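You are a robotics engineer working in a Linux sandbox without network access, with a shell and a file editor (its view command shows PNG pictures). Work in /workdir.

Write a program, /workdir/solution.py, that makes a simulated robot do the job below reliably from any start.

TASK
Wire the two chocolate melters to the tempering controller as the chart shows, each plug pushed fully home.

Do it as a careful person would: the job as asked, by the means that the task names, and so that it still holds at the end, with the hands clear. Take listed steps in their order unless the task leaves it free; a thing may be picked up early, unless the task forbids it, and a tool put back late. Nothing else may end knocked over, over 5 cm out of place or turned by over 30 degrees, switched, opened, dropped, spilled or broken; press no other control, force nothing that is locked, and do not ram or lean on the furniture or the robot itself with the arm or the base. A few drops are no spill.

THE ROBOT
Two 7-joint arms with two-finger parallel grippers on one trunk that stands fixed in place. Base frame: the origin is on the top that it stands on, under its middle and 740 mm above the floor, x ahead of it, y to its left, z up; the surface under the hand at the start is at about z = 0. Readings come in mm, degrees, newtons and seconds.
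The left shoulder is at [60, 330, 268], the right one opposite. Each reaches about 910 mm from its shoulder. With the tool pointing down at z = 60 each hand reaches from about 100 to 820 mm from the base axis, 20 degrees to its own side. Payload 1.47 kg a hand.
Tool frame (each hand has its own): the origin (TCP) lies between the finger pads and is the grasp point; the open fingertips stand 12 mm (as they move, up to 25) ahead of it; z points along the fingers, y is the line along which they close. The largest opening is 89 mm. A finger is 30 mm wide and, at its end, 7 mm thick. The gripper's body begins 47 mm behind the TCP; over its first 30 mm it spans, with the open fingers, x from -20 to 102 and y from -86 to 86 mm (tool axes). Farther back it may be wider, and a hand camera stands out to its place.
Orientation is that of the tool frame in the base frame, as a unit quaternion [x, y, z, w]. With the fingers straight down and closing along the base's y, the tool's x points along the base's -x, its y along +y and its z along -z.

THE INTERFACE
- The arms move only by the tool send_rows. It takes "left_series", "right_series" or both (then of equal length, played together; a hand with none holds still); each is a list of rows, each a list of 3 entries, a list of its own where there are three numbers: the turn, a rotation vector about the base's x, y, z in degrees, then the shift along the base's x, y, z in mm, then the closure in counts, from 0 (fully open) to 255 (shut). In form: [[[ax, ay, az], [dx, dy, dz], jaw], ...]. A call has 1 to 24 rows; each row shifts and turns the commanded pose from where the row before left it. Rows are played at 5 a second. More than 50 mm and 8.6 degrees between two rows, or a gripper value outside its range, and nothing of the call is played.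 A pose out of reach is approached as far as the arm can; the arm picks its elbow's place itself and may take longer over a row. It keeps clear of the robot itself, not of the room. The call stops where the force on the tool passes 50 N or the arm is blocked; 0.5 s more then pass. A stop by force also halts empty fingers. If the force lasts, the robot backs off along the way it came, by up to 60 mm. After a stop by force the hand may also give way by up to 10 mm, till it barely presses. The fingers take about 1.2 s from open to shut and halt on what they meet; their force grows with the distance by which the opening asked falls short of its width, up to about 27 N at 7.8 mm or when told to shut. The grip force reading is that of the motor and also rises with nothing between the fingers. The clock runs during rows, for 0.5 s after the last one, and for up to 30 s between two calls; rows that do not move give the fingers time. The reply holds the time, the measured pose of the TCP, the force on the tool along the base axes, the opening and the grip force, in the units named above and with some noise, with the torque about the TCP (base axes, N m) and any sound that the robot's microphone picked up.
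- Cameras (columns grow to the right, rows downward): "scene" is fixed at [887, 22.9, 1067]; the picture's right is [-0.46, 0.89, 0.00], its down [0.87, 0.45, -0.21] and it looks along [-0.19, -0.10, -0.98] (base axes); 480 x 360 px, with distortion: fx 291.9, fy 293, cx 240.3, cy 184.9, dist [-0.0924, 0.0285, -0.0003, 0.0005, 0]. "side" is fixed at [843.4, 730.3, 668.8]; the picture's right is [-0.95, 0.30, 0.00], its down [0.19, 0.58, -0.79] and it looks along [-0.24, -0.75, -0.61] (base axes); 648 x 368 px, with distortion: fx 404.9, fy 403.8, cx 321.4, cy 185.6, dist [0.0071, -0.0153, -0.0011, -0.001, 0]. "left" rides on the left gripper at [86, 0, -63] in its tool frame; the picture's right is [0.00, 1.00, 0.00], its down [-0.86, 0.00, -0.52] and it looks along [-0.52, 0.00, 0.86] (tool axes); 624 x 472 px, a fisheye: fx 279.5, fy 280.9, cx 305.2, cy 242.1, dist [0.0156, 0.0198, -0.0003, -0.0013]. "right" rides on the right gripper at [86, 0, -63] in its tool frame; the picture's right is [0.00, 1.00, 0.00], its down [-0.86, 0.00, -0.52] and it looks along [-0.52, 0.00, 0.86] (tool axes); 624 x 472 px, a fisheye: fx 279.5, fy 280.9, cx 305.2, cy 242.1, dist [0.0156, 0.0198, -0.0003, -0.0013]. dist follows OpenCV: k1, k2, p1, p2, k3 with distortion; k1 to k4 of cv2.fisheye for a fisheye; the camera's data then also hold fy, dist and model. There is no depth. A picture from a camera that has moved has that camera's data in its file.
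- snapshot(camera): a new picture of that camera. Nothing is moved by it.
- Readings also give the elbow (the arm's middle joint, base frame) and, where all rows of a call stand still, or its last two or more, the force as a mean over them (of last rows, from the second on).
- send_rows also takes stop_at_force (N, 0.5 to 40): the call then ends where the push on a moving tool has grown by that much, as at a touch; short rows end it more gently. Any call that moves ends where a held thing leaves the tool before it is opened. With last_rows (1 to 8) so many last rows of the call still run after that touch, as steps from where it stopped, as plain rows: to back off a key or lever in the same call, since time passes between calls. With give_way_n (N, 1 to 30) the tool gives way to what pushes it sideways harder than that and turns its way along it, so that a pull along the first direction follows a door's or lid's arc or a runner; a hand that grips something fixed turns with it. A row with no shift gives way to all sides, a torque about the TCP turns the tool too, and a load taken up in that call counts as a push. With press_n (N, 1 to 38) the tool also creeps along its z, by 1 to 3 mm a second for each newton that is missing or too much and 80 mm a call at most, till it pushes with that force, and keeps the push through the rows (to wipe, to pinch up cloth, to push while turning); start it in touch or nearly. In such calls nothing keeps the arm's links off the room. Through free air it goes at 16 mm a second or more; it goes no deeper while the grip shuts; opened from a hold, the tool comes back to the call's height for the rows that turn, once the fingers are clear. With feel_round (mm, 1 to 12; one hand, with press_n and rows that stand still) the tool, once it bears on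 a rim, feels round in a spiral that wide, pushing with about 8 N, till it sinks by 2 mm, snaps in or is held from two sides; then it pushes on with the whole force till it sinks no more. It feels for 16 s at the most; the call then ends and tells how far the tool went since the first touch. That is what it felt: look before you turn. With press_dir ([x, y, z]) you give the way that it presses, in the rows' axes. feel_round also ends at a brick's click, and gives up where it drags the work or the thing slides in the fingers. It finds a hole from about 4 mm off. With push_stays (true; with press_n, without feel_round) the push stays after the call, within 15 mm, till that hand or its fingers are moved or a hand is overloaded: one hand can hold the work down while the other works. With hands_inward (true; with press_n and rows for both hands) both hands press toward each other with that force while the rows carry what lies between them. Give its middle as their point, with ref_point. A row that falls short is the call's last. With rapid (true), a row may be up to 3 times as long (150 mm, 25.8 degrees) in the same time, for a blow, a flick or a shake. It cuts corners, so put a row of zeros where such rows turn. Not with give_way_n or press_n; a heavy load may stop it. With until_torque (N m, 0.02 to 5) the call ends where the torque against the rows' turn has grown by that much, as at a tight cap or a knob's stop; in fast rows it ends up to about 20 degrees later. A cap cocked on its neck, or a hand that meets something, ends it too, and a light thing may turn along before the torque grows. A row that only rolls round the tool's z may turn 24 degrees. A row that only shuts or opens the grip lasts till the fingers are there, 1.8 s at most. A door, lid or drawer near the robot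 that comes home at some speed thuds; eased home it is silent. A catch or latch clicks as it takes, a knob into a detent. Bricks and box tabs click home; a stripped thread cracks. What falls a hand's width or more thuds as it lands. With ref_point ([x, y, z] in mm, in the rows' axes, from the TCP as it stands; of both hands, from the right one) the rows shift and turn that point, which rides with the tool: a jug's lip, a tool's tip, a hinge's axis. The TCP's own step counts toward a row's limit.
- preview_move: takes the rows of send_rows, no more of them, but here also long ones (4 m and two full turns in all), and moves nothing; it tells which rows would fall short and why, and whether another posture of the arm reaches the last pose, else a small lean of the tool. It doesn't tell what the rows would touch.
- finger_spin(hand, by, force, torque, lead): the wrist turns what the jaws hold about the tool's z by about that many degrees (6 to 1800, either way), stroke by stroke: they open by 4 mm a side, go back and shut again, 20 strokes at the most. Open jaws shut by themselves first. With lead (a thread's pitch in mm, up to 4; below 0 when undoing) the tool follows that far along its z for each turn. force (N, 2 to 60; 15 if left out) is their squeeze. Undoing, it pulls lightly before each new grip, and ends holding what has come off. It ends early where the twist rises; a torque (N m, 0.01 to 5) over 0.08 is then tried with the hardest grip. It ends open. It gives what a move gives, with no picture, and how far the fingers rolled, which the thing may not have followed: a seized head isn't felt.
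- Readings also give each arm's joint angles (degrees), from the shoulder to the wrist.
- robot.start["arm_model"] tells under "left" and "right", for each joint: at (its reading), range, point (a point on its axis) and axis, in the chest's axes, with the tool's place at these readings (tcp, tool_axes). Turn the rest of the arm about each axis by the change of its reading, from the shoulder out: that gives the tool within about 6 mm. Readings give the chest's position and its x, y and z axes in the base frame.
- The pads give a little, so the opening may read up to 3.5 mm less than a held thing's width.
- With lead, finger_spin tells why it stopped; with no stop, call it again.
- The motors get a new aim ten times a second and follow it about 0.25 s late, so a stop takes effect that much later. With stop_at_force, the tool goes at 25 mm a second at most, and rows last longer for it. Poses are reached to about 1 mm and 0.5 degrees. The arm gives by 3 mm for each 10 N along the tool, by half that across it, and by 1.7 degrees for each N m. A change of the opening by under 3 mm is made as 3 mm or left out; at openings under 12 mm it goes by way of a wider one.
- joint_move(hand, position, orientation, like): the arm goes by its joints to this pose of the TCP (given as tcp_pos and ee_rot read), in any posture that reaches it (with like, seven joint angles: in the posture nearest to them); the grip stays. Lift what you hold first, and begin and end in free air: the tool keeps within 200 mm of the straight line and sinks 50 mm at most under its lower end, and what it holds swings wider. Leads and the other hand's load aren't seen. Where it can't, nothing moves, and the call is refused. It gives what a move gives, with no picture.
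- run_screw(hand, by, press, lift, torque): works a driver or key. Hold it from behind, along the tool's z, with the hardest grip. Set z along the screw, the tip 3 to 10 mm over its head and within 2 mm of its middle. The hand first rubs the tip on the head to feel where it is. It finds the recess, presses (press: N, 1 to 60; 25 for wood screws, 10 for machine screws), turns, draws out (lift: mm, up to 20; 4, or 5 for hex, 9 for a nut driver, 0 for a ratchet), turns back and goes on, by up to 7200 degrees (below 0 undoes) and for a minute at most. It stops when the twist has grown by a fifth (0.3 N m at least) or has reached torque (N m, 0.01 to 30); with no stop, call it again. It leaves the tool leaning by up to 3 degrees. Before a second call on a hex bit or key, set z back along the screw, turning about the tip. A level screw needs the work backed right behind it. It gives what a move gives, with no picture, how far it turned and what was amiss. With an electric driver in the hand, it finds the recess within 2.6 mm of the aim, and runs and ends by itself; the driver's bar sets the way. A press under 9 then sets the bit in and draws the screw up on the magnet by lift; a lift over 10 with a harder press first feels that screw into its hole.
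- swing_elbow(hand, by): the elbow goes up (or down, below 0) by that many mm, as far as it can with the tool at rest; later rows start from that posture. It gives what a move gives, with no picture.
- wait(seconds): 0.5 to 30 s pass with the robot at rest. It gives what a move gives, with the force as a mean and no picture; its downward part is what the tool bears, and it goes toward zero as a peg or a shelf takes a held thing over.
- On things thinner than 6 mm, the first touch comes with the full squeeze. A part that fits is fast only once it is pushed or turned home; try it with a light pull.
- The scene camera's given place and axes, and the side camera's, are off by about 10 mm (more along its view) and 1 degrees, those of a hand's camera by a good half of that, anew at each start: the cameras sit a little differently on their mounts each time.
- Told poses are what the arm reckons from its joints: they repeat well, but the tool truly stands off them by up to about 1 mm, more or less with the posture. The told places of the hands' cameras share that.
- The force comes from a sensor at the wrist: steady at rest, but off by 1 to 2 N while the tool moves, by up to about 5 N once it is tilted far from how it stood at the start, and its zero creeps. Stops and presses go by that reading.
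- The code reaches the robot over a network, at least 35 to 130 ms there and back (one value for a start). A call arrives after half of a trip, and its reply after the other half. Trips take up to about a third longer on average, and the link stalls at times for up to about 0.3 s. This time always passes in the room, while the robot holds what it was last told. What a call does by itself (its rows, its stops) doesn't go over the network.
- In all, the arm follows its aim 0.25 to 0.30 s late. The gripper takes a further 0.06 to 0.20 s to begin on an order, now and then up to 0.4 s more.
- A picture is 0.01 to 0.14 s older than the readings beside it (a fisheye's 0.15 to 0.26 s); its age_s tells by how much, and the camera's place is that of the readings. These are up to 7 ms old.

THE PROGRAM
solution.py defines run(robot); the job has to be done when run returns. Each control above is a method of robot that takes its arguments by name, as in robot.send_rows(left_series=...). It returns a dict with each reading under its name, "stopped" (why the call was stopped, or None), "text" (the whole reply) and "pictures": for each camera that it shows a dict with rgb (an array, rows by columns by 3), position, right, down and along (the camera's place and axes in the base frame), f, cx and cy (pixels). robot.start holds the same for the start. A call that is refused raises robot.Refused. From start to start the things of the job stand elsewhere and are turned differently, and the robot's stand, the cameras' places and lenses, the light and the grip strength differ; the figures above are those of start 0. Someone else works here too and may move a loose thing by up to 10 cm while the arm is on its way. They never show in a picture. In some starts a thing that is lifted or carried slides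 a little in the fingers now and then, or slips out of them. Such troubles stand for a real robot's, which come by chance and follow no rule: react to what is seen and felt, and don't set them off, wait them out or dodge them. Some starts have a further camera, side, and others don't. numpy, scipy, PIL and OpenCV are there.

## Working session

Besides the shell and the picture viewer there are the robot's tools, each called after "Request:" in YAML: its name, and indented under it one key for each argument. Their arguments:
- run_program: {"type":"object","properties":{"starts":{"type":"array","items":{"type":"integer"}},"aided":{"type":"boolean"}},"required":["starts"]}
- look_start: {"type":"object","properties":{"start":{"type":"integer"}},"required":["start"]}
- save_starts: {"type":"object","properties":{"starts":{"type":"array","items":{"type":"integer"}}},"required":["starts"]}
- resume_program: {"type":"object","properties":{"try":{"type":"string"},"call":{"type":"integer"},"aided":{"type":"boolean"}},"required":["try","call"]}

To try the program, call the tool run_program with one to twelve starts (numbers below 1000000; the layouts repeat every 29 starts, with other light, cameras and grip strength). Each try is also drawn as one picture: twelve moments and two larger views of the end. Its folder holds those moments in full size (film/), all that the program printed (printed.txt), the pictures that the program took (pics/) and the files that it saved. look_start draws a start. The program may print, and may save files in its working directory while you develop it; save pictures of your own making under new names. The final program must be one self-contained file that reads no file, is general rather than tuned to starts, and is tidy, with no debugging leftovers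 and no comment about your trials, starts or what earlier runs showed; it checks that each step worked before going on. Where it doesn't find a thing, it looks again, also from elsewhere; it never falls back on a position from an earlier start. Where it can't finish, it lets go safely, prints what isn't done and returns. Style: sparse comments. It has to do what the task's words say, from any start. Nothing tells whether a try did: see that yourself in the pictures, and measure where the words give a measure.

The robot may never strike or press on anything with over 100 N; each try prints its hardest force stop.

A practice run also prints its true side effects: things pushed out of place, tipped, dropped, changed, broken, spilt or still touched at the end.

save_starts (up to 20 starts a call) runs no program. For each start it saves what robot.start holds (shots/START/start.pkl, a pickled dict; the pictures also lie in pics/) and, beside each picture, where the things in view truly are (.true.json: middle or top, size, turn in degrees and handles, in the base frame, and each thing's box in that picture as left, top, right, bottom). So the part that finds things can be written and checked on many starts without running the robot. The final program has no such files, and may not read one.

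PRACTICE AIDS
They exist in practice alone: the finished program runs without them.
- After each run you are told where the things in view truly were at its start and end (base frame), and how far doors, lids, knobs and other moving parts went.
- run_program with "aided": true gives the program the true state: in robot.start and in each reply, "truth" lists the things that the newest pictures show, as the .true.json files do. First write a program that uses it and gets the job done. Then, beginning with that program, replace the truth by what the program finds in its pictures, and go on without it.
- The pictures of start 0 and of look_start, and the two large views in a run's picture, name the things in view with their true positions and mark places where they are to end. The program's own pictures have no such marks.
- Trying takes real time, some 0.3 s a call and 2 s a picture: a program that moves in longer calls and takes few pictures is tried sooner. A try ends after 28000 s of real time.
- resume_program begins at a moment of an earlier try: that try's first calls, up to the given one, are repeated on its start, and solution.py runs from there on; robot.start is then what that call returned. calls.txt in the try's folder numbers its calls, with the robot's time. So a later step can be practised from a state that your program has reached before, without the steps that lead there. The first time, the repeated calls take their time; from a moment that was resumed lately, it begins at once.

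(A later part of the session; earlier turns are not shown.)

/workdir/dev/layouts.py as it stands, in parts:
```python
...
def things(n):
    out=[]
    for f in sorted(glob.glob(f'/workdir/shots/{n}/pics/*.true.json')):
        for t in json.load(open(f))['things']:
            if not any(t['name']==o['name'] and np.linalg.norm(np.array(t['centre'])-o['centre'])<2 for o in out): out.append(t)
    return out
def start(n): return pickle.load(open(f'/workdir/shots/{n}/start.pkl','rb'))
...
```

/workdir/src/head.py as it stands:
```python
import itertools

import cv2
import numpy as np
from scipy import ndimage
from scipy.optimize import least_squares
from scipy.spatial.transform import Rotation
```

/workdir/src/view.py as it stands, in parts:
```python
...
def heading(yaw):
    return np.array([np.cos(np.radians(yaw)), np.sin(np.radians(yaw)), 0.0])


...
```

View /workdir/tmp/m.png

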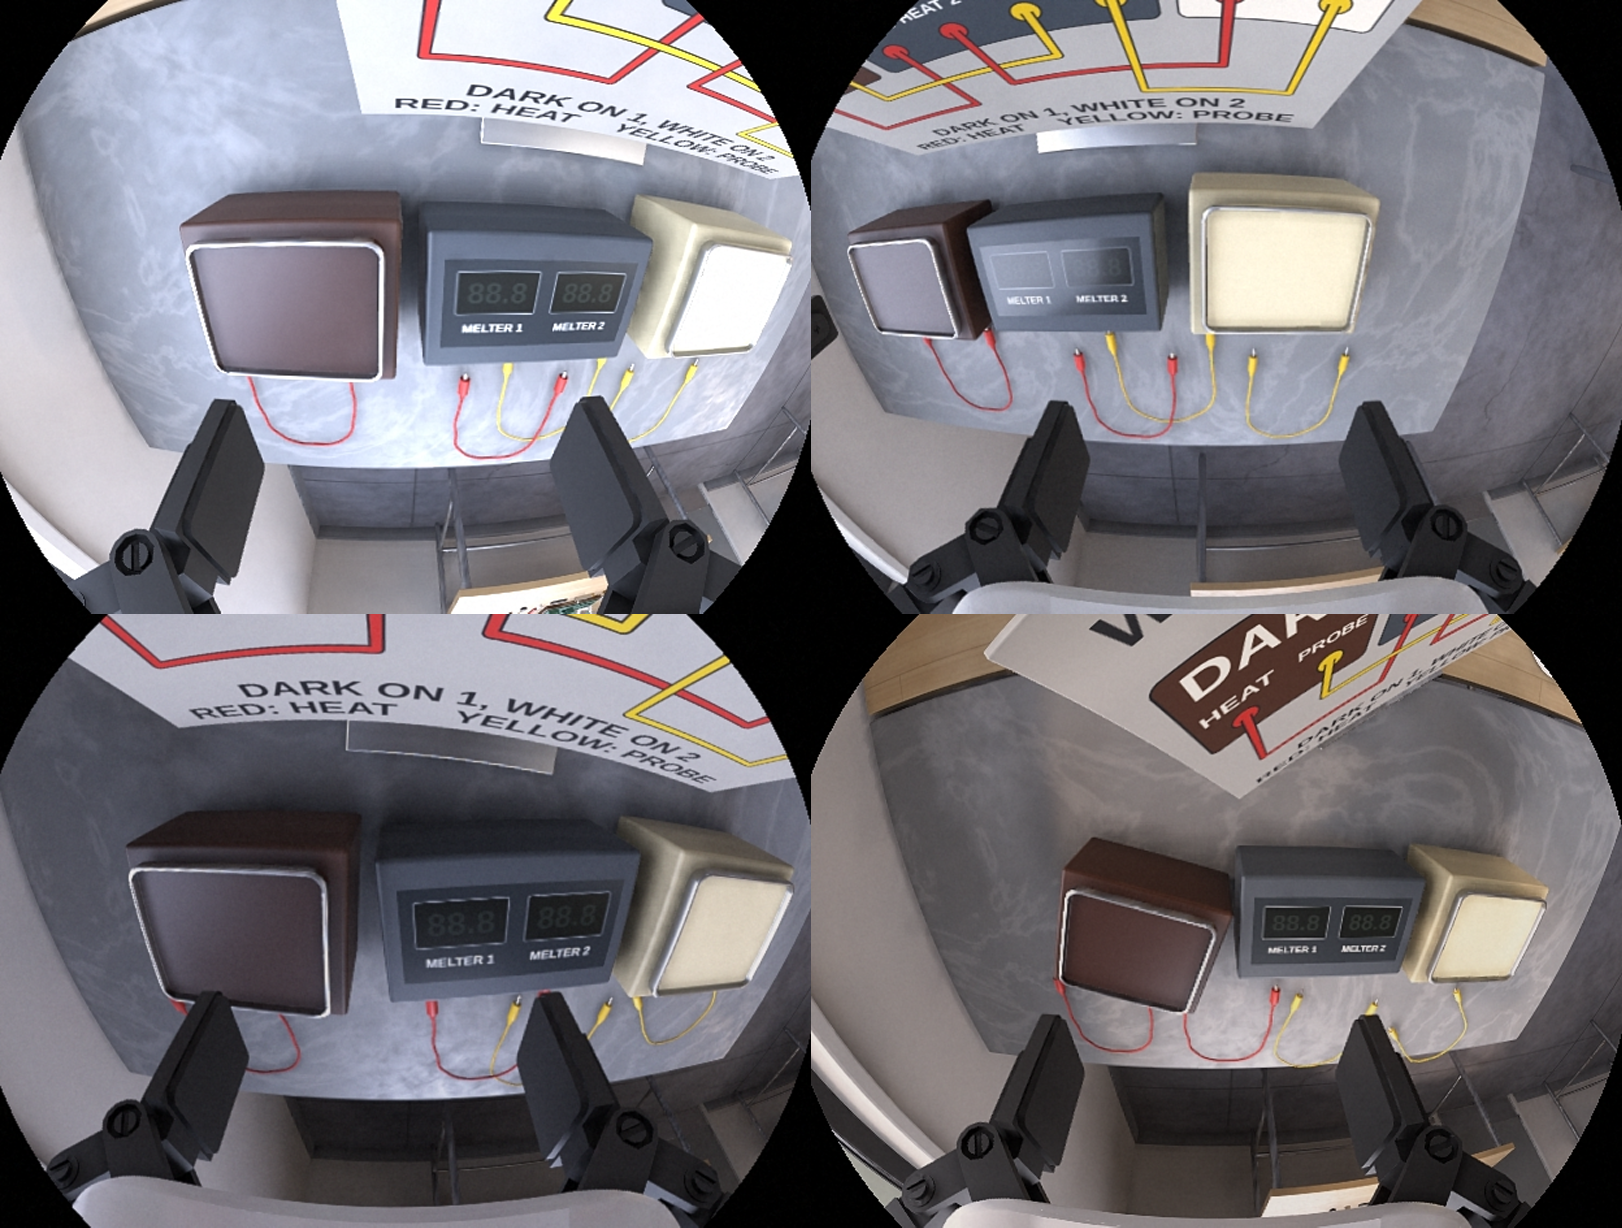

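```bash
cd /workdir && python3 - <<'E'
import pickle,numpy as np
s=pickle.load(open('shots/0/start.pkl','rb'))
print(s['arm_model']['right']); print([ (k) for k in s])
import collections
for n in range(29):
    s=pickle.load(open(f'shots/{n}/start.pkl','rb')); print(n,s['chest position'],np.round(s['chest axes'][0],3),np.round(s['left_joint angles']),np.round(s['right_joint angles']))
E
cat > src/arm.py <<'E'
# ---------------------------------------------------------------- arm model

# link, centre (ahead, inward, up from the shoulder, arm upright and folded), radius
LINK_BALLS = np.array([
    [0, 0, 0, 0, 52], [0, 0, 45, 0, 50],
    [1, 0, 85, 0, 46], [1, 0, 85, 45, 46], [1, 0, 85, 90, 48], [1, 0, 85, 130, 50],
    [1, 0, 45, 130, 52], [1, 0, 0, 50, 50], [1, 0, 0, 90, 52], [1, 0, 0, 130, 52],
    [1, 0, 0, 170, 52], [1, 0, 0, 210, 52],
    [2, 10, -20, 245, 55], [2, 30, -45, 270, 55], [2, 52, -50, 293, 52],
    [3, 52, 10, 293, 50], [3, 52, 55, 293, 50], [3, 95, 55, 285, 52], [3, 130, 35, 255, 54],
    [3, 130, 10, 210, 52], [3, 130, 0, 165, 48], [3, 130, 0, 120, 46],
    [4, 130, 0, 80, 46], [4, 130, -30, 40, 44], [4, 130, -50, -5, 42], [4, 130, -50, -50, 44],
    [5, 130, 0, -50, 46], [5, 130, 35, -50, 44], [5, 170, 0, -50, 48], [5, 206, 0, -35, 48],
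    [5, 206, 0, -80, 46], [5, 206, 0, -125, 44]], float)
# centre in the tool frame, radius
HAND_BALLS = np.array([[0, 0, -130, 48], [0, 22, -85, 38], [0, -22, -85, 38], [0, 52, -58, 24],
                       [0, -52, -58, 24], [92, 0, -72, 28], [60, 0, -110, 25]], float)


def turn(vec):
    return Rotation.from_rotvec(vec).as_matrix()


def turn_between(R0, R1):
    return Rotation.from_matrix(R1 @ np.swapaxes(R0, -1, -2)).as_rotvec()


def tool_down(yaw, lean=0.0, roll=0.0):
    """Fingers down, camera toward `yaw`; lean tips the wrist to the camera's side, roll to the right of it."""
    return Rotation.from_euler("ZYX", [yaw, lean, 180 + roll], degrees=True).as_matrix()


class Arm:
    """Kinematics and a hull of balls, for many postures (rows of Q, radians) at once."""

    def __init__(self, start, side):
        model, chest = start["arm_model"][side], np.array(start["chest position"])
        self.inward = 1.0 if side == "right" else -1.0
        self.at = np.radians(model["at"])
        self.low, self.high = np.radians(model["range"]).T
        self.points = np.array(model["point"]) + chest
        self.axes = np.array(model["axis"]) / np.linalg.norm(model["axis"], axis=1)[:, None]
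        self.cross = np.cross(np.eye(3), self.axes[:, None])
        self.tcp = np.array(model["tcp"]) + chest
        self.tool = Rotation.from_matrix(np.array(model["tool_axes"]).T).as_matrix()
        link = LINK_BALLS[:, 0].astype(int)
        R, t = self.links(np.radians([[0, 0, 0, 180, 0, 0, 0]]))
        centres = self.points[1] + LINK_BALLS[:, 1:4] * [1, self.inward, 1]
        centres = np.einsum("nji,nj->ni", R[0, link], centres - t[0, link])
        self.centres = np.vstack([centres, self.tcp + HAND_BALLS[:, :3] @ self.tool.T])
        self.link = np.r_[link, [6] * len(HAND_BALLS)]
        self.radii = np.r_[LINK_BALLS[:, 4], HAND_BALLS[:, 3]]

    def links(self, Q):
        angle = (Q - self.at)[..., None, None]
        R = np.eye(3) + np.sin(angle) * self.cross + (1 - np.cos(angle)) * (self.cross @ self.cross)
        t = self.points - np.einsum("nkij,kj->nki", R, self.points)
        for i in range(1, 7):
            t[:, i] = np.einsum("nij,nj->ni", R[:, i - 1], t[:, i]) + t[:, i - 1]
            R[:, i] = R[:, i - 1] @ R[:, i]
        return R, t

    def pose(self, q):
        R, t = self.links(q[None])
        return R[0, 6] @ self.tcp + t[0, 6], R[0, 6] @ self.tool

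    def balls(self, Q):
        R, t = self.links(Q)
        return np.einsum("nkij,kj->nki", R[:, self.link], self.centres) + t[:, self.link]

    def solve(self, Q, p, R, rounds=12):
        """Least joint motion to the pose, as the robot's own rows make it; also tells which got there."""
        for _ in range(rounds):
            Rl, tl = self.links(Q)
            tcp = Rl[:, 6] @ self.tcp + tl[:, 6]
            err = np.c_[(p - tcp) / 1000, turn_between(Rl[:, 6] @ self.tool, R)]
            there = (err ** 2).sum(1) < 1e-6
            if there.all():
                break
            axes = np.einsum("nkij,kj->nki", Rl, self.axes)
            lever = (tcp[:, None] - np.einsum("nkij,kj->nki", Rl, self.points) - tl) / 1000
            Jt = np.concatenate([np.cross(axes, lever), axes], 2)
            step = (Jt @ np.linalg.solve(Jt.swapaxes(1, 2) @ Jt + 1e-5 * np.eye(6), err[..., None]))[..., 0]
            Q = np.clip(Q + step / np.maximum(1, np.abs(step).max(1, keepdims=True) / 0.35), self.low, self.high)
        return Q, there

    def postures(self, p, R):
        """Elbow-up postures for a pose, with the upper arm's bulge on either side."""
        seeds = [[j1, j2, j3, 90, 0, 60, 0] for swing in range(-40, 101, 14)
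                 for j1, j2, j3 in ((20 - swing, 40, swing), (200 - swing, -40, swing - 180))]
        Q, there = self.solve(np.radians(seeds), p, R, 30)
        return Q[there]
E
cat > dev/feas.py <<'E'
import sys,time; sys.path.insert(0,'/workdir/dev')
exec(''.join(open(f'/workdir/src/{n}.py').read() for n in('head','arm','view')))
import layouts as L
np.set_printoptions(precision=0,suppress=True,linewidth=200)
def block(c,R,h): return np.array(c,float),R,np.array(h,float)
def Rz(y): return turn([0,0,np.radians(y)])
def yawof(t): return (t['yaw'])%180-90
def obstacles(T):
    out=[]
    ch=[t for t in T if 'chart' in t['name']][0]; y=yawof(ch); c=np.array([*ch['centre'][:2],0.])
    out.append(block(c+Rz(y)@[-12,0,238],Rz(y)@turn([0,np.radians(-20),0]),[6,210,151]))
    for t in T:
        if 'melter' in t['name'] or 'controller' in t['name']:
            s=t['size']; out.append(block([*t['centre'][:2],s[2]/2],Rz(yawof(t)),[s[1]/2,s[0]/2,s[2]/2]))
    return out
def gap(B,r,blocks):
    d=np.full(B.shape[:2],1e9)
    for c,R,h in blocks:
        e=np.abs((B-c)@R)-h
        d=np.minimum(d,np.linalg.norm(np.maximum(e,0),axis=-1)+np.minimum(e.max(-1),0))
    return d-r
def world(arm,Q,O,cy):
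    B=arm.balls(Q); n=len(LINK_BALLS)
    return np.minimum.reduce([gap(B,arm.radii,O[:1]).min(1),gap(B[:,:n],arm.radii[:n],O[1:]).min(1),(B[...,1]-arm.radii-(cy-600)).min(1)]),B
if __name__=='__main__':
  for n in range(29):
    T=L.things(n); s=L.start(n); O=obstacles(T); A={h:Arm(s,h) for h in('left','right')}
    cy=[t for t in T if 'controller' in t['name']][0]['centre'][1]
    line=[]
    for key,offs,dep,top,back,us in(('brown',(13,65),80,129,66,(55,20)),('controller',(-78,-26,26,78),70,103,45,(-80,-40,0,40,80)),('cream',(-65,-13),80,129,66,(-55,-20))):
        t=[t for t in T if key in t['name']]
        if not t: continue
        t=t[0]; y=yawof(t); c=np.array([*t['centre'][:2],0.])
        for o in offs:
            res=[]
            for h,g in(('right','left'),('left','right')):
                p=c+Rz(y)@[dep+23,o,65]; Q=A[h].postures(p,tool_down(y,3))
                if not len(Q): res.append('   --      '); continue
                w,B=world(A[h],Q,O,cy); best=(-99,)
                for u in us:
                  if abs(u-o)>110: continue
                  for roll in(0,15,30,45):
                    for flip in (0,180):
                        R=Rz(y)@turn([np.radians(roll*A[g].inward),0,0])@tool_down(flip)
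                        Qg=A[g].postures(c+Rz(y)@[-back,u,top]-R[:,2]*25,R)
                        if not len(Qg): continue
                        wg,Bg=world(A[g],Qg,O,cy)
                        d=(np.linalg.norm(B[:,None,:,None]-Bg[None,:,None],axis=-1)-A[h].radii[:,None]-A[g].radii).min((2,3))
                        m=np.minimum(np.minimum(w[:,None],wg[None]),d); i,j=np.unravel_index(m.argmax(),m.shape)
                        if m[i,j]>best[0]+3: best=(m[i,j],u,roll,flip,'nf'[int(Q[i,1]<0)]+'nf'[int(Qg[j,1]<0)])
                res.append('%3d %s r%d%s'%(best[0],best[4],best[2],'b' if best[3] else ' ') if len(best)>1 else 'nohold')
            line.append('/'.join(res))
    print(n,' | '.join(line),flush=True)
E
timeout 550 python3 dev/feas.py
```

```text
{'at': [59.97, -29.98, -23.33, 126.19, -11.51, 82.0, -138.87], 'range': [[-175.0, 175.0], [-116.0, 118.0], [-175.0, 175.0], [-3.0, 181.0], [-175.0, 175.0], [-95.0, 178.0], [-175.0, 175.0]], 'point': [[60.0, -330.0, 0.0], [60.0, -330.0, 0.0], [-13.3, -456.7, 253.8], [25.6, -431.0, 277.9], [299.3, -212.6, 304.7], [299.3, -212.6, 304.7], [356.4, -162.7, 207.6]], 'axis': [[0.0, 0.0, 1.0], [-0.8658, 0.5004, 0.0], [-0.25, -0.4326, 0.8662], [-0.6233, 0.7565, 0.1979], [0.7456, 0.6512, -0.1412], [-0.6578, 0.7532, 0.0004], [-0.0018, -0.001, -1.0]], 'slides': [False, False, False, False, False, False, False], 'tcp': [356.1, -162.8, 57.8], 'tool_axes': [[-1.0, -0.0001, 0.0018], [-0.0001, 1.0, -0.001], [-0.0018, -0.001, -1.0]]}
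['stopped', 'text', 'time_s', 'left_tcp_pos', 'left_ee_rot', 'left_wrist_force', 'left_torque', 'left_width', 'left_grip_force', 'left_joint angles', 'left_elbow', 'right_tcp_pos', 'right_ee_rot', 'right_wrist_force', 'right_torque', 'right_width', 'right_grip_force', 'right_joint angles', 'right_elbow', 'chest position', 'chest axes', 'pictures', 'arm_model']
0 [0.2, 0.0, 268.0] [1. 0. 0.] [  60.  -23.  -21.  112.   -8.   89. -140.] [  60.  -30.  -23.  126.  -12.   82. -139.]
1 [0.0, 0.2, 268.1] [1. 0. 0.] [  50.  -18.  -12.  116.   -4.   82. -141.] [  78.  -35.  -46.  122.  -24.   84. -139.]
2 [-0.2, -0.0, 268.1] [1. 0. 0.] [  45.  -24.  -10.  119.   -4.   85. -144.] [  62.  -29.  -24.  124.  -11.   82. -138.]
3 [0.0, 0.1, 268.1] [1. 0. 0.] [  36.  -12.    2.  112.    0.   79. -142.] [  64.  -31.  -38.  129.  -19.   77. -145.]
4 [-0.1, 0.1, 268.0] [1. 0. 0.] [  76.  -37.  -46.  128.  -26.   81. -139.] [  39.  -12.   -1.  103.   -0.   88. -142.]
5 [-0.1, 0.0, 267.9] [1. 0. 0.] [  53.  -28.  -18.  122.   -8.   86. -142.] [  56.  -24.  -19.  115.   -8.   88. -141.]
6 [0.1, 0.1, 267.9] [1. 0. 0.] [  38.  -20.  -16.  126.   -6.   73. -155.] [  60.  -23.  -21.  112.   -8.   89. -139.]
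7 [0.0, -0.1, 267.9] [1. 0. 0.] [  61.  -26.  -22.  117.  -10.   88. -139.] [  65.  -27.  -25.  113.  -11.   92. -138.]
8 [0.0, -0.0, 268.0] [1. 0. 0.] [  40.  -18.   -4.  123.   -1.   74. -144.] [  76.  -39.  -43.  122.  -25.   88. -139.]
9 [-0.1, 0.1, 268.0] [1. 0. 0.] [  67.  -38.  -36.  117.  -21.   95. -145.] [  39.  -13.   -1.  113.   -0.   80. -142.]
10 [0.1, 0.1, 268.2] [1. 0. 0.] [  63.  -26.  -24.  118.  -10.   86. -138.] [  56.  -19.  -17.  112.   -5.   86. -140.]
11 [-0.0, -0.0, 268.0] [1. 0. 0.] [  51.  -20.  -14.  122.   -5.   78. -141.] [  64.  -35.  -25.  120.  -14.   93. -138.]
12 [-0.3, 0.1, 267.9] [1. 0. 0.] [  61.  -30.  -23.  117.  -11.   92. -139.] [  79.  -35.  -46.  123.  -24.   83. -138.]
13 [-0.0, -0.0, 267.9] [1. 0. 0.] [  39.  -19.  -15.  125.   -5.   73. -154.] [  82.  -25.  -49.  121.  -20.   77. -140.]
14 [-0.2, -0.1, 268.1] [1. 0. 0.] [  72.  -27.  -47.  122.  -20.   77. -147.] [  61.  -25.  -23.  121.   -9.   82. -139.]
15 [0.1, -0.1, 267.9] [1. 0. 0.] [  62.  -30.  -24.  119.  -12.   89. -138.] [  47.  -17.   -9.  110.   -3.   87. -142.]
16 [-0.0, 0.1, 268.0] [1. 0. 0.] [  39.  -18.   -3.  117.   -1.   80. -144.] [  61.  -26.  -23.  123.  -10.   81. -138.]
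17 [0.1, 0.1, 267.9] [1. 0. 0.] [  62.  -32.  -25.  125.  -13.   84. -138.] [  63.  -31.  -25.  122.  -13.   87. -138.]
18 [-0.2, 0.1, 268.2] [1. 0. 0.] [  62.  -27.  -24.  125.  -11.   80. -138.] [  64.  -36.  -24.  118.  -14.   95. -138.]
19 [0.2, -0.1, 268.0] [1. 0. 0.] [  49.  -17.  -11.  111.   -3.   86. -141.] [  79.  -34.  -47.  124.  -24.   82. -138.]
20 [0.1, -0.0, 268.0] [1. 0. 0.] [-36. -15.  -4. 116.  -1.  79. 140.] [  61.  -28.  -23.  115.  -11.   91. -139.]
21 [-0.3, 0.1, 268.1] [1. 0. 0.] [  39.  -14.   -1.  112.   -0.   82. -142.] [-47. -15.  -2. 119.  -1.  76. 132.]
22 [-0.0, -0.0, 268.1] [1. 0. 0.] [  68.  -39.  -41.  121.  -24.   90. -147.] [  42.  -13.   -4.  112.   -1.   81. -141.]
23 [-0.1, 0.0, 267.9] [1. 0. 0.] [  61.  -24.  -23.  120.   -9.   83. -138.] [  79.  -34.  -48.  126.  -25.   79. -138.]
24 [-0.0, 0.1, 268.1] [1. 0. 0.] [  50.  -19.  -13.  123.   -4.   75. -141.] [  82.  -25.  -50.  121.  -19.   77. -140.]
25 [-0.1, -0.0, 267.9] [1. 0. 0.] [  84.  -33.  -51.  125.  -26.   78. -136.] [  48.  -16.  -11.  123.   -3.   73. -141.]
26 [-0.0, -0.1, 268.2] [1. 0. 0.] [  38.  -16.   -2.  110.   -0.   85. -144.] [  63.  -40.  -25.  122.  -15.   95. -138.]
27 [0.2, 0.0, 268.1] [1. 0. 0.] [  61.  -32.  -24.  122.  -12.   88. -139.] [  63.  -24.  -23.  112.   -9.   91. -139.]
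28 [0.1, -0.1, 268.1] [1. 0. 0.] [  40.  -13.  -14.  119.   -3.   74. -152.] [  63.  -32.  -25.  120.  -13.   90. -138.]
0  48 fn r30 /   --       |  26 fn r45 /-43 nf r0  |  56 ff r30 / -6 nf r0b |  63 ff r15 /  0 nn r0  |  47 fn r45 / 57 ff r15  |  18 nf r30b/ 62 fn r45  |  13 nn r0 / 25 nf r45  |  -5 nf r0 / 38 nn r30 
1  34 nn r15 /   --       |  18 fn r30 /-41 nf r0  |  40 ff r15 /  7 nn r45  |  43 fn r0 / 28 nf r30  |  32 nf r30 / 43 fn r0  |   7 nf r45 / 40 fn r15  |  19 nn r15 / 26 ff r45  |  -1 nf r0 / 46 fn r30 
2  30 nn r30 /   --       |  17 nn r30 /   --       |  32 nn r45 / 28 nn r15b |  20 nn r30b/ 46 nf r45  |  12 nn r45b/ 61 nf r15  |  -4 nn r30b/ 56 ff r30  | -44 nf r0 / 30 nn r30b |    --      / 47 fn r15b
3  30 fn r15 /   --       |  26 fn r45 /   --       |  33 nn r15 /   --       |  35 nn r30 / 46 nn r45  |  36 nf r30 / 68 nf r45  |   7 nf r45 / 55 nf r30  |   1 nf r15 / 26 ff r45  | -26 nf r0 / 40 nf r30 
4  34 nn r15 /-37 nf r0  |  15 fn r0b/ -9 nf r0  |  47 nf r30 /  6 nn r30b |  48 nf r15 / 19 nf r15  |  46 nf r45 / 23 nf r0  |  14 nf r15b/ 26 nn r15  |    --      / 22 nn r45  |    --      / 32 fn r15 
5  31 nn r15 /   --       |  18 fn r30 /-26 nf r0  |  56 ff r30 /-11 nf r0b |  72 ff r30 / -1 nf r0  |  36 nn r30 / 12 nf r0  |  25 nn r45b/ 65 ff r45  |   7 nf r0 / 28 ff r15b |    --      / 59 ff r45 
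6  49 fn r30 /   --       |  26 fn r45 /   --       |  52 ff r30 /  7 nn r0b |  58 fn r15 / 41 nf r45  |  28 nf r30 / 52 nn r15  |   8 nn r15b/ 44 nn r30  |  -4 nf r0 / 12 nn r15  | -39 nf r0 / 34 fn r15 
7  39 fn r30 /   --       |  18 fn r30 /  6 nf r0  |  55 ff r30 / 21 nf r15b |  57 ff r15 / 36 nf r15b |   1 nn r45b/ 78 ff r30  |  -8 nn r30b/ 65 ff r45  | -21 nf r0 / 18 fn r30  | -42 nf r0 / 34 nn r15 
8  31 fn r15 /   --       |  18 fn r30 /   --       |  56 ff r30 /-18 nf r0b |  63 ff r15 / 17 nf r15  |  47 fn r45 / 31 nf r0  |  14 nf r15b/ 39 nf r15  |  -3 nf r0 / 23 ff r45  | -52 nf r0 / 40 fn r30 
9  35 fn r15 /-37 nf r0  |  18 ff r30 / -9 nf r0  |  40 nn r15 / 17 nn r30b |  47 nf r30 / 24 nn r30  |  43 nf r45 / 29 nn r15  |   8 nn r30b/ 32 fn r15  |    --      / 18 fn r30  |    --      / 32 fn r15 
10  34 nn r15 /-39 nf r0  |  18 fn r30 /-13 nf r0  |  52 ff r30 / -1 nf r0b |  51 nf r15 / 47 fn r45  |  39 nn r45 / 68 fn r30  |  10 nn r30b/ 56 fn r30  | -30 nf r0 / 18 fn r15b |    --      / 36 fn r30 
11  34 fn r15 /   --       |  18 fn r30 /-45 nf r0  |  56 ff r30 /-25 nf r0  |  63 ff r15 / -8 nf r0  |  39 nf r45 / 33 ff r0  |  22 nf r30b/ 40 fn r15  |  23 nf r0b/ 26 ff r15b |    --      / 55 fn r45 
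12  34 fn r15 /   --       |  18 fn r30 /  8 nf r0  |  40 ff r15 /  7 nn r45  |  29 nn r15 / 41 nn r45  |  25 nf r30 / 50 nf r30  |   7 nn r45 / 43 nf r30  | -36 nf r0 / 20 nf r45  | -42 nf r0 / 39 fn r30 
13  34 fn r15 /   --       |  18 fn r30 / -8 nf r0  |  59 fn r45 / 24 nf r15b |  55 ff r45 / 31 nf r15b |  10 nn r45b/ 42 nn r0  |   0 nf r30b/ 56 ff r30  | -29 nf r0 / 26 ff r45  |    --      / 53 nf r45 
14  49 fn r30 /   --       |  26 fn r45 / 19 nn r15  |  40 fn r15 /  7 nn r45  |  48 ff r15 / 35 nn r30  |  24 nf r30 / 46 nf r15  |   4 nf r45 / 40 ff r15  |    --      / 26 ff r45  |    --      / 53 nf r45 
15  42 nn r30 /-37 nf r0  |  23 nf r45 /-11 nf r0  |  50 nf r30 / 10 nn r30b |  34 nf r30b/ 33 ff r0b |  30 nf r45b/ 46 ff r0b |  22 nn r45b/ 56 ff r30  |    --      / 26 fn r45  |    --      / 48 fn r30 
16  34 fn r15 /   --       |  28 fn r15b/   --       |  23 nf r30 / 17 nf r15b |  20 nn r45 / 35 nf r30  |  14 nf r30b/ 55 nf r15  |   6 nn r45b/ 54 ff r30  | -36 nf r0 / 23 nn r15b | -43 nf r0 / 34 nn r15 
17  34 nn r15 /   --       |  18 fn r30 /-35 nf r0  |  52 nf r30 / 14 nn r15b |  51 nn r15 / 25 nn r30  |  18 nf r15 / 64 fn r45  | -10 nn r0 / 54 fn r30  |    --      / 25 fn r30b |    --      / 45 fn r30 
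18  44 fn r30 /   --       |  26 nn r15b/   --       |  51 nn r30 /-27 nf r0  |  68 ff r45 /-14 nf r0  |  55 nf r15b/ -2 nf r0  |  50 nf r30b/  2 nn r0  |  48 nf r30 / 17 fn r30  |  28 nn r45 / 29 fn r15 
19  48 fn r30 /   --       |  26 fn r45 /   --       |  48 fn r30 / 10 nn r0b |  37 fn r30 / 36 nf r30  |  25 nf r30 / 49 nn r15  |  19 nn r30b/ 40 ff r15  |  -7 nf r0 / 25 nf r45  | -31 nf r0 / 44 nf r30 
20  67 ff r45b/   --       |  67 ff r45b/   --       |  88 ff r30b/ 31 nf r45b |  72 fn r30b/ 39 nn r45  |  42 nf r45b/ 40 nn r0  |  11 nf r30b/ 63 fn r15b
21  65 ff r45 /-34 nf r0  |  78 ff r30 /  7 nf r0b |  47 ff r45 / 25 nf r0  |  32 nf r30b/ 34 nn r15  |  17 nf r15 / 26 ff r45  | -20 nf r0 / 42 nn r30 
22  42 nn r30 /-13 nf r0  |  26 ff r45 / -6 nf r0  |  42 nf r15b/ 27 ff r15b |  29 nf r45b/ 36 ff r30  |  13 nn r45b/ 61 fn r15  |   8 nn r30b/ 56 fn r30  |    --      / 28 fn r30b |    --      / 41 fn r30 
23  44 fn r30 /   --       |  26 fn r45 /   --       |  56 ff r30 /-19 nf r0b |  63 ff r15 / -2 nf r0  |  46 nn r45 / 10 nf r0  |  28 nn r15b/ 23 fn r0b |  34 nf r45 / 26 ff r45  |    --      / 47 fn r30 
24  14 fn r0 /   --       |  15 nn r30 /-25 nf r0  |  13 nn r30b/ 27 nn r15b |   9 nn r45b/ 35 nf r30  |   1 nf r45b/ 57 nf r15  |  -9 nn r30b/ 49 nf r30  | -32 nf r0 / 23 nn r15b | -45 nf r0 / 34 nn r15 
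25  35 fn r15 /-12 nf r0  |  13 nn r15 /  0 nn r0  |  55 nf r30 / 10 ff r15b |  45 nf r30 / 36 fn r30  |  30 nf r30 / 50 fn r15  |  14 nn r15b/ 49 ff r30  |    --      / 22 fn r30b |    --      / 33 fn r30b
26  42 fn r30 /   --       |  26 fn r45 /   --       |  14 fn r15b/ 43 nf r15b |   7 nn r45b/ 46 nf r45  |   2 nf r45b/ 69 nf r30  |  -4 nn r45b/ 65 ff r45  | -13 nf r0 / 18 fn r30  | -33 nf r0 / 34 fn r15 
27  38 nn r30 /   --       |  18 fn r30 / -7 nf r0  |  56 ff r30 /  9 nf r15b |  78 ff r30 / 19 nn r0b |  47 fn r45 / 32 nf r0  |  12 nn r45b/ 56 ff r30  |  -7 nf r0 / 36 ff r30b |    --      / 63 ff r45 
28  34 fn r15 /   --       |  18 fn r30 / -8 nf r0  |  40 ff r15 /  7 nn r45  |  46 fn r45 / 44 nn r45  |  41 fn r45 / 43 fn r0  |   7 nn r45 / 40 fn r15  | -32 nf r0 / 26 fn r45  |    --      / 49 ff r30 
```

```bash
cd /workdir && cat > src/motion.py <<'E'
# ---------------------------------------------------------------- moving the arms

class Trouble(Exception):
    """A step did not work out."""


def block_gaps(points, block):
    centre, axes, half = block
    out = np.abs((points - centre) @ axes) - half
    return np.linalg.norm(np.maximum(out, 0), axis=-1) + np.minimum(out.max(-1), 0)


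def pose_steps(p0, R0, p1, R1, mm=40.0, degrees=8.0):
    vec = turn_between(R0, R1)
    n = int(max(1, np.ceil(np.linalg.norm(p1 - p0) / mm), np.ceil(np.degrees(np.linalg.norm(vec)) / degrees)))
    return [(p0 + (p1 - p0) * k / n, turn(vec * k / n) @ R0) for k in range(1, n + 1)]


class Hand:
    def __init__(self, job, side):
        self.job, self.side = job, side
        self.arm = Arm(job.robot.start, side)
        self.mount = np.zeros(6)
        self.jaw = 0
        self.other = None

    pos = property(lambda self: np.array(self.job.state[self.side + "_tcp_pos"]))
    rot = property(lambda self: Rotation.from_quat(self.job.state[self.side + "_ee_rot"]).as_matrix())
    q = property(lambda self: np.radians(self.job.state[self.side + "_joint angles"]))
    force = property(lambda self: np.array(self.job.state[self.side + "_wrist_force"]))
    width = property(lambda self: self.job.state[self.side + "_width"])

    def rows(self, rows, **options):
        rows = [[np.degrees(vec).tolist(), np.asarray(shift, float).tolist(), self.jaw] for vec, shift in rows]
        return self.job.call("send_rows", **{self.side + "_series": rows}, **options)

    def rest(self, count=2, **options):
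        return self.rows([(np.zeros(3), np.zeros(3))] * count, **options)

    def go(self, p, R=None, mm=40.0, **options):
        p0, R0 = self.pos, self.rot
        R = R0 if R is None else R
        n = len(pose_steps(p0, R0, p, R, mm))
        for first in range(0, n, 24):
            reply = self.rows([(turn_between(R0, R) / n, (p - p0) / n)] * min(24, n - first), **options)
            if reply["stopped"]:
                break
        return reply

    def room_gap(self, Q):
        """Least distance of the arm from the things of the room, for each posture."""
        return self.job.room_gaps(self.arm.balls(Q), self.arm.radii)

    def arm_gaps(self, Q, others):
        """Least distance between this arm in each posture and the other one in each of its."""
        mine, theirs = self.arm.balls(Q)[:, 12:], self.other.arm.balls(others)[:, 12:]
        radii = self.arm.radii[12:]
        d = cdist(mine.reshape(-1, 3), theirs.reshape(-1, 3)).reshape(len(Q), len(radii), len(others), -1)
        return (d - radii[:, None, None] - radii).min((1, 3))

    def gap(self, Q):
        return np.minimum(self.room_gap(Q), self.arm_gaps(Q, self.other.q[None])[:, 0])

    def follow(self, Q, poses, gap):
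        """Where rows through the poses would leave each posture, and the least gap on the way."""
        least = gap(Q)
        for before, after in zip(poses, poses[1:]):
            for p, R in pose_steps(*before, *after, 30, 12):
                Q, there = self.arm.solve(Q, p, R)
                least = np.where(there, np.minimum(least, gap(Q)), -np.inf)
        return Q, least

    def way_gap(self, a, b):
        """Gap along a joint move, less what is wanted: more in mid-air than at its ends."""
        n = 2 + int(np.abs(b - a).max() / 0.05)
        Q = np.linspace(a, b, n)
        balls = self.arm.balls(Q)
        tips = self.arm.tips(Q)
        gaps = np.minimum(self.gap(Q), self.job.room_gaps(tips[:, None], np.array([30.0]), True))
        return gaps

    def travel(self, goal):
        """Joint moves to a posture, by the roomiest of some ways."""
        start, rng = self.q, np.random.default_rng(0)
        gaps = self.way_gap(start, goal)
        enough = min(40.0, gaps[0] - 3, gaps[-1] - 3)
        best, way = gaps.min(), [goal]
        for attempt in range(400):
            if best >= enough:
                break
            spread = 0.2 + attempt / 400
            vias = [np.clip(start + (goal - start) * share + rng.normal(0, spread, 7) * [1, .7, 1, .7, .5, .5, .3],
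                            self.arm.low + 0.1, self.arm.high - 0.1)
                    for share in ([rng.random()] if attempt % 2 else [0.15, 0.85])]
            least = np.inf
            for a, b in zip([start] + vias, vias + [goal]):
                least = min(least, self.way_gap(a, b).min()) if least > best else least
            if least > best:
                best, way = least, vias + [goal]
        print("travel", self.side, len(way), round(best), round(enough))
        if best < min(5.0, enough):
            raise Trouble("no free way for the %s arm" % self.side)
        for a, b in zip([start] + way, way):
            for q in np.linspace(a, b, 2 + int(np.abs(b - a).max() / 0.9))[1:]:
                p, R = self.arm.pose(q)
                self.job.call("joint_move", hand=self.side, position=p.tolist(),
                              orientation=Rotation.from_matrix(R).as_quat().tolist(), like=np.degrees(q).tolist())
                print("   want", np.degrees(q).round(), "got", np.degrees(self.q).round(), self.job.state["time_s"])
E
python3 - <<'E'
import re
s=open('/workdir/src/arm.py').read()
s=s.replace('''    def balls(self, Q):''','''    def tips(self, Q):
        R, t = self.links(Q)
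        return R[:, 6] @ self.tcp + t[:, 6]

    def balls(self, Q):''')
open('/workdir/src/arm.py','w').write(s)
s=open('/workdir/src/head.py').read()
if 'cdist' not in s: s=s.replace('from scipy.spatial.transform','from scipy.spatial.distance import cdist\nfrom scipy.spatial.transform')
open('/workdir/src/head.py','w').write(s)
import pickle
st=pickle.load(open('/workdir/shots/0/start.pkl','rb'))
open('/workdir/dev/model0.py','w').write('MODEL0=%r\n'%({k:st[k] for k in('arm_model','chest position')},))
E
cat > dev/xjob.py <<'E'
np.set_printoptions(precision=1,suppress=True,linewidth=200)
def Rz(y): return turn([0,0,np.radians(y)])
class XJob:
    def __init__(s,robot):
        s.robot=robot; s.state=robot.start
        if 'arm_model' not in robot.start: robot.start.update(MODEL0)
        s.L,s.R=Hand(s,'left'),Hand(s,'right'); s.L.other=s.R; s.R.other=s.L
        T=s.truth(); s.blocks=[]
        ch=[t for t in T if 'chart' in t['name']][0]; y=ch['yaw']%180-90; c=np.array([*ch['centre'][:2],0.])
        s.blocks.append((c+Rz(y)@[-12,0,238],Rz(y)@turn([0,np.radians(-20),0]),np.array([6,210,151])))
        for t in T:
            if 'melter' in t['name'] or 'controller' in t['name']:
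                z=t['size']; s.blocks.append((np.array([*t['centre'][:2],z[2]/2]),Rz(t['yaw']%180-90),np.array([z[1]/2,z[0]/2,z[2]/2])))
    def truth(s,name=''):
        T=s.robot.snapshot(camera='scene')['truth']; T=T['things'] if isinstance(T,dict) else T
        return [t for t in T if name in t['name']]
    def room_gaps(s,B,r,all=False):
        n=len(r) if all else len(LINK_BALLS)
        g=(block_gaps(B,s.blocks[0])-r).min(1)
        for b in s.blocks[1:]: g=np.minimum(g,(block_gaps(B[:,:n],b)-r[:n]).min(1))
        return np.minimum.reduce([g,(B[...,1]-r+630).min(1),(B[...,2]-r).min(1)])
    def call(s,name,**k):
        s.state=r=getattr(s.robot,name)(**k)
        h='left' if 'left_series' in k or k.get('hand')=='left' else 'right'
        print(' ',name,h,r['time_s'],r[h+'_tcp_pos'],np.degrees(turn_between(tool_down(0),Rotation.from_quat(r[h+'_ee_rot']).as_matrix())),'F',r[h+'_wrist_force'],'T',r[h+'_torque'],'w',r[h+'_width'],r['stopped'] or '',' '.join(l for l in r['text'].split('\n') if l.split(':')[0] not in ('time_s','chest position','chest axes') and not l.startswith(('left_','right_','left joints','right joints','truth')))[:400])
        return r
E
cat > tmp/t.py <<'E'
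def run(robot):
    j=XJob(robot); h,g=j.R,j.L; h.jaw=255
    m=j.truth('brown')[0]; y=m['yaw']-90; c=np.array([*m['centre'][:2],0.]); print(m)
    best=(-99,)
    for u in (55,20):
        for roll in (0,15,30,45):
            for flip in (0,180):
                R=Rz(y)@turn([np.radians(roll*g.arm.inward),0,0])@tool_down(flip); p=c+Rz(y)@[-66,u,129]-R[:,2]*25
                Q=g.arm.postures(p+[0,0,60],R)
                if not len(Q): continue
                Q2,least=g.follow(Q,[(p+[0,0,60],R),(p,R)],g.gap); i=least.argmax()
                print(u,roll,flip,least[i].round(),np.degrees(Q[i]).round())
                if least[i]>best[0]+3: best=(least[i],p,R,Q[i])
    _,p,R,q=best
    g.jaw=255; g.rest(1); g.travel(q)
    robot.snapshot(camera='side')
    g.go(p+[0,0,12],R); g.rest(2)
    g.go(p-[0,0,12],R,mm=4,stop_at_force=5); print('expected',p)
    g.rest(8,press_n=25,press_dir=[0,0,-1],push_stays=True)
    robot.snapshot(camera='side'); robot.snapshot(camera='left'); print(j.truth('brown'))
    n=heading(y); h.rest(2)
    h.go(h.pos-n*20,mm=3,stop_at_force=3)
    h.rest(15,press_n=28,press_dir=list(-n))
    print(j.state['text'][:1500])
    h.rest(2); print(j.truth('brown'),j.truth('red plug'))
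    robot.snapshot(camera='side'); robot.snapshot(camera='right')
    h.jaw=155; h.rest(1); h.rest(2); h.go(h.pos+[5,0,60]); g.go(g.pos+[0,0,50])
E
cat > dev/mkx.sh <<'E'
cd /workdir; cat src/head.py src/arm.py src/view.py src/motion.py dev/model0.py dev/xjob.py tmp/t.py > solution.py
E
sh dev/mkx.sh
```

```text
(no output)
```

Request:
resume_program:
  try: "005_start0"
  call: 62
  aided: true

```text
start 0: the program ran to its end; ended at 90 s after 27 calls; force stops 0; side effects: dark melter is still touched; picture: runs/009_start0/film.png
truly, at the start (base frame, mm): red heater lead middle [738.0, 3.0, 4.0]; red plug middle [621.0, -69.0, 8.0], turned 89.0 degrees; red plug middle [625.0, 81.0, 7.0], turned 88.0 degrees; yellow probe lead middle [738.0, 279.0, 2.0]; yellow plug middle [621.0, 204.0, 6.0], turned 90.0 degrees; yellow plug middle [621.0, 354.0, 6.0], turned 90.0 degrees; red heater lead middle [696.0, -301.0, 3.0]; red plug middle [582.0, -377.0, 8.0], turned 91.0 degrees; red plug middle [580.0, -227.0, 8.0], turned 91.0 degrees; yellow probe lead middle [693.0, 71.0, 2.0]; yellow plug middle [581.0, -11.0, 6.0], turned 94.0 degrees; yellow plug middle [571.0, 138.0, 6.0], turned 94.0 degrees; wiring chart middle [235.0, 20.0, 190.0], turned 90.0 degrees; brown melter middle [434.0, -258.0, 65.0], turned 88.0 degrees; tempering controller middle [436.0, -29.0, 52.0], turned 91.0 degrees; cream melter middle [420.0, 210.0, 65.0], turned 90.0 degrees
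truly, at the end (base frame, mm): red heater lead middle [738.0, 3.0, 4.0]; red plug middle [621.0, -69.0, 8.0], turned 89.0 degrees; red plug middle [625.0, 81.0, 7.0], turned 88.0 degrees; yellow probe lead middle [738.0, 279.0, 2.0]; yellow plug middle [621.0, 204.0, 6.0], turned 90.0 degrees; yellow plug middle [621.0, 354.0, 6.0], turned 90.0 degrees; red heater lead middle [636.0, -178.0, 22.0]; red plug middle [527.0, -252.0, 45.0], turned 88.0 degrees; red plug middle [521.0, -106.0, 45.0], turned 91.0 degrees; yellow probe lead middle [693.0, 71.0, 2.0]; yellow plug middle [581.0, -11.0, 6.0], turned 94.0 degrees; yellow plug middle [571.0, 138.0, 6.0], turned 94.0 degrees; brown melter middle [431.0, -260.0, 65.0], turned 88.0 degrees; tempering controller middle [436.0, -29.0, 52.0], turned 91.0 degrees; wiring chart middle [235.0, 20.0, 190.0], turned 90.0 degrees; cream melter middle [420.0, 210.0, 65.0], turned 90.0 degrees
ked; the commanded pose now lies on the row's line, as far along as the tool got stopped in row 4 (right hand): the force on the tool changed by as much as was asked; the commanded pose now lies on the row's line, as far along as the tool got
  send_rows right 84.3 [530.8, -251.1, 66.5] [ 0.2 -1.1 -2.3] F [27.2, -3.6, -9.3] T [0.05, 0.1, 0.31] w 14.8  heard: snap
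time_s: 84.3
left_tcp_pos: [370.0, -189.8, 152.3]
left_ee_rot: [0.964, -0.02, -0.003, 0.265]
left_wrist_force: [-8.4, 9.6, 24.5]
left_mean force: [-8.0, 9.76, 24.37]
left_still pressing with: 25
left_torque: [0.06, 0.22, -0.08]
left_width: 0.0
left_grip_force: 21.7
left_joint angles: [59.6, 18.0, -3.3, 115.4, 42.9, 27.2, 18.9]
left_elbow: [134.1, 210.2, 530.1]
right_tcp_pos: [530.8, -251.1, 66.5]
right_ee_rot: [1.0, -0.02, 0.01, -0.002]
right_wrist_force: [27.2, -3.6, -9.3]
right_mean force: [23.47, -2.3, -8.91]
right_torque: [0.05, 0.1, 0.31]
right_width: 14.8
right_grip_force: 26.5
right_joint angles: [133.8, -27.6, -122.9, 125.7, -34.9, 42.8, 36.5]
right_elbow: [203.1, -415.9, 514.1]
right joints allow a turn about the tool's z of: [150.0, -230.0]
chest position: [0.2, 0.0, 268.0]
chest axes: [[1.0, 0.0, 0.0001], [0.0, 1.0, -0.0001], [-0.0001, 0.0001, 1.0]]
heard: snap
  send_rows right 85.3 [530.8, -251.1, 66.5] [ 0.2 -1.1 -2.3] F [27.1, -3.6, -9.1] T [0.05, 0.13, 0.31] w 14.8  
[{'name': 'brown melter', 'centre': [432.0, -259.0, 65.0], 'size': [190.0, 160.0, 129.0], 'yaw': 88.0, 'tilt': 0, 'foot_top_z': [0.0, 130.0]}] [{'name': 'red plug', 'centre': [621.0, -69.0, 8.0], 'size': [15.0, 15.0, 48.0], 'yaw': 89.0, 'tilt': 90, 'foot_top_z': [0.0, 15.0]}, {'name': 'red plug', 'centre': [625.0, 81.0, 7.0], 'size': [15.0, 15.0, 48.0], 'yaw': 88.0, 'tilt': 90, 'foot_top_z': [-1.0, 16.0]}, {'name': 'red plug', 'centre': [528.0, -251.0, 47.0], 'size': [15.0, 15.0, 48.0], 'yaw': 88.0, 'tilt': 88, 'foot_top_z': [37.0, 56.0]}, {'name': 'red plug', 'centre': [521.0, -106.0, 45.0], 'size': [15.0, 15.0, 48.0], 'yaw': 91.0, 'tilt': 90, 'foot_top_z': [37.0, 53.0]}]
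  send_rows right 86.7 [528.7, -251.0, 66.8] [ 0.2  0.8 -2.2] F [23.7, -3.1, -6.0] T [0.08, 1.02, 0.22] w 34.5  
  send_rows right 87.7 [528.7, -251.1, 66.7] [ 0.2  0.9 -2.2] F [23.7, -3.3, -6.1] T [0.09, 1.02, 0.23] w 34.5  
  send_rows right 88.7 [526.2, -248.7, 124.1] [ 0.2 -0.5 -2.4] F [7.7, -0.9, -4.2] T [0.05, -0.14, 0.07] w 34.5  
  send_rows left 89.6 [369.9, -187.6, 182.9] [-29.8   0.7  -2. ] F [0.2, 0.3, 0.3] T [-0.01, 0.02, -0.03] w 0.0
```

```bash
cd /workdir; cut -c1-330 runs/009_start0/printed.txt | head -60; ls runs/009_start0/pics
```

```text
{'name': 'brown melter', 'centre': [434.0, -258.0, 65.0], 'size': [190.0, 160.0, 129.0], 'yaw': 88.0, 'tilt': 0, 'foot_top_z': [0.0, 129.0]}
55 0 0 -8.0 [ 30.  36.  43.  79. -24.  75.  72.]
55 0 180 14.0 [  53.   30.    9.   79.   -5.   71. -120.]
55 15 0 17.0 [58. 19. -1. 99. 12. 50. 48.]
55 15 180 13.0 [  36.   20.   24.  100.    0.   50. -125.]
55 30 0 42.0 [ 64.  13. -10. 113.  36.  35.  27.]
55 30 180 11.0 [166. -46. -99. 112. -45.  39. -99.]
55 45 0 36.0 [ 25.  12.  32. 121.  61.  23.   0.]
55 45 180 6.0 [ 164.  -32. -106.  126.    1.   10. -137.]
20 0 0 -37.0 [ 33.  46.  49.  66. -33.  81.  75.]
20 0 180 6.0 [  63.   37.   -3.   68.    2.   76. -122.]
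20 15 0 -15.0 [-79. -37. 122.  89.  46.  64.  32.]
20 15 180 16.0 [  50.   25.   10.   91.    5.   52. -125.]
20 30 0 10.0 [103.  27. -54. 104.  58.  47.  18.]
20 30 180 10.0 [  14.   24.   48.  108.   -1.   30. -126.]
20 45 0 35.0 [ 43.  15.  16. 115.  61.  23.   3.]
20 45 180 5.0 [ 168.  -48. -106.  117.  -46.   16. -101.]
  send_rows left 66.7 [560.1, 329.9, 330.1] [-0.1 -0.1 -0.1] F [-0.2, -0.2, -0.4] T [0.03, -0.03, 0.0] w 0.0  
travel left 3 39 39
  joint_move left 68.1 [579.2, 216.0, 360.6] [  0.7 -13.   -8.6] F [0.0, 0.2, 0.0] T [-0.02, 0.01, -0.01] w 0.0  
   want [110.  -1. -96.  99.  -4.  68.   6.] got [106.  -2. -91.  99.  -6.  69.   7.] 68.1
  joint_move left 69.6 [523.6, 9.0, 353.9] [-19.9 -13.4  -8.9] F [-0.4, -0.2, -0.2] T [0.04, -0.05, 0.01] w 0.0  
   want [ 93.   0. -63. 104.  14.  56.  16.] got [104.   0. -74. 104.  15.  56.  15.] 69.6
  joint_move left 71.3 [417.6, -146.6, 344.0] [-36.9  -5.3  -3.2] F [-0.1, 0.1, 0.4] T [0.02, 0.01, -0.01] w 0.0  
   want [ 76.   2. -29. 109.  33.  43.  25.] got [ 78.   2. -30. 109.  33.  43.  25.] 71.3
  joint_move left 72.4 [370.0, -188.3, 209.7] [-30.    0.3  -1.9] F [-0.3, 0.1, -0.1] T [-0.01, 0.01, 0.0] w 0.0  
   want [ 64.  13. -10. 113.  36.  35.  27.] got [ 62.  13.  -7. 113.  35.  34.  28.] 72.4
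  send_rows left 73.4 [371.4, -188.0, 163.3] [-30.2   0.7  -1.7] F [0.0, 0.0, 0.5] T [0.03, 0.0, -0.01] w 0.0  
  send_rows left 74.4 [371.2, -188.0, 163.6] [-30.1   0.6  -1.9] F [0.1, 0.0, 0.3] T [0.02, 0.03, -0.02] w 0.0  
  send_rows left 76.1 [370.4, -188.6, 152.1] [-30.1   0.7  -1.7] F [-0.2, 0.3, 1.3] T [0.05, 0.04, -0.03] w 0.0 stopped in row 6 (left hand): the force on the tool changed by as much as was asked; the commanded pose now lies on the row's line, as far along as the tool got stopped in row 6 (left hand): the force on the tool chang
expected [ 370.4 -188.2  150.7]
  send_rows left 78.2 [370.8, -188.9, 152.1] [-30.7   0.3  -2.2] F [-7.6, 10.6, 24.5] T [0.08, 0.29, -0.08] w 0.0  
[{'name': 'brown melter', 'centre': [434.0, -258.0, 65.0], 'size': [190.0, 160.0, 129.0], 'yaw': 88.0, 'tilt': 0, 'foot_top_z': [0.0, 129.0]}]
  send_rows right 79.4 [546.1, -248.6, 64.6] [ 0.1 -0.2 -2.3] F [0.4, -0.4, -0.4] T [0.07, 0.06, 0.0] w 14.8  
  send_rows right 80.8 [540.7, -249.4, 64.4] [ 0.  -0.1 -2.3] F [0.0, -1.1, -1.0] T [-0.03, 0.03, 0.02] w 14.8 stopped in row 4 (right hand): the force on the tool changed by as much as was asked; the commanded pose now lies on the row's line, as far along as the tool got stopped in row 4 (right hand): the force on the tool chan
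  send_rows right 84.3 [530.8, -251.1, 66.5] [ 0.2 -1.1 -2.3] F [27.2, -3.6, -9.3] T [0.05, 0.1, 0.31] w 14.8  heard: snap
time_s: 84.3
left_tcp_pos: [370.0, -189.8, 152.3]
left_ee_rot: [0.964, -0.02, -0.003, 0.265]
left_wrist_force: [-8.4, 9.6, 24.5]
left_mean force: [-8.0, 9.76, 24.37]
left_still pressing with: 25
left_torque: [0.06, 0.22, -0.08]
left_width: 0.0
left_grip_force: 21.7
left_joint angles: [59.6, 18.0, -3.3, 115.4, 42.9, 27.2, 18.9]
left_elbow: [134.1, 210.2, 530.1]
right_tcp_pos: [530.8, -251.1, 66.5]
right_ee_rot: [1.0, -0.02, 0.01, -0.002]
right_wrist_force: [27.2, -3.6, -9.3]
right_mean force: [23.47, -2.3, -8.91]
right_torque: [0.05, 0.1, 0.31]
right_width: 14.8
right_grip_force: 26.5
right_joint angles: [133.8, -27.6, -122.9, 125.7, -34.9, 42.8, 36.5]
right_elbow: [203.1, -415.9, 514.1]
right joints allow a turn about the tool's z of: [150.0, -230.0]
chest position: [0.2, 0.0, 268.0]
chest axes: [[1.0, 0.0, 0.0001], [0.0, 1.0, -0.0001], [-0.0001, 0.0001, 1.0]]
heard: snap
076_scene.json
076_scene.png
077_scene.json
077_scene.png
084_side.json
084_side.png
090_side.json
090_side.png
091_left.json
091_left.png
092_scene.json
092_scene.png
098_scene.json
098_scene.png
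099_scene.json
099_scene.png
100_side.json
100_side.png
101_right.json
101_right.png
```

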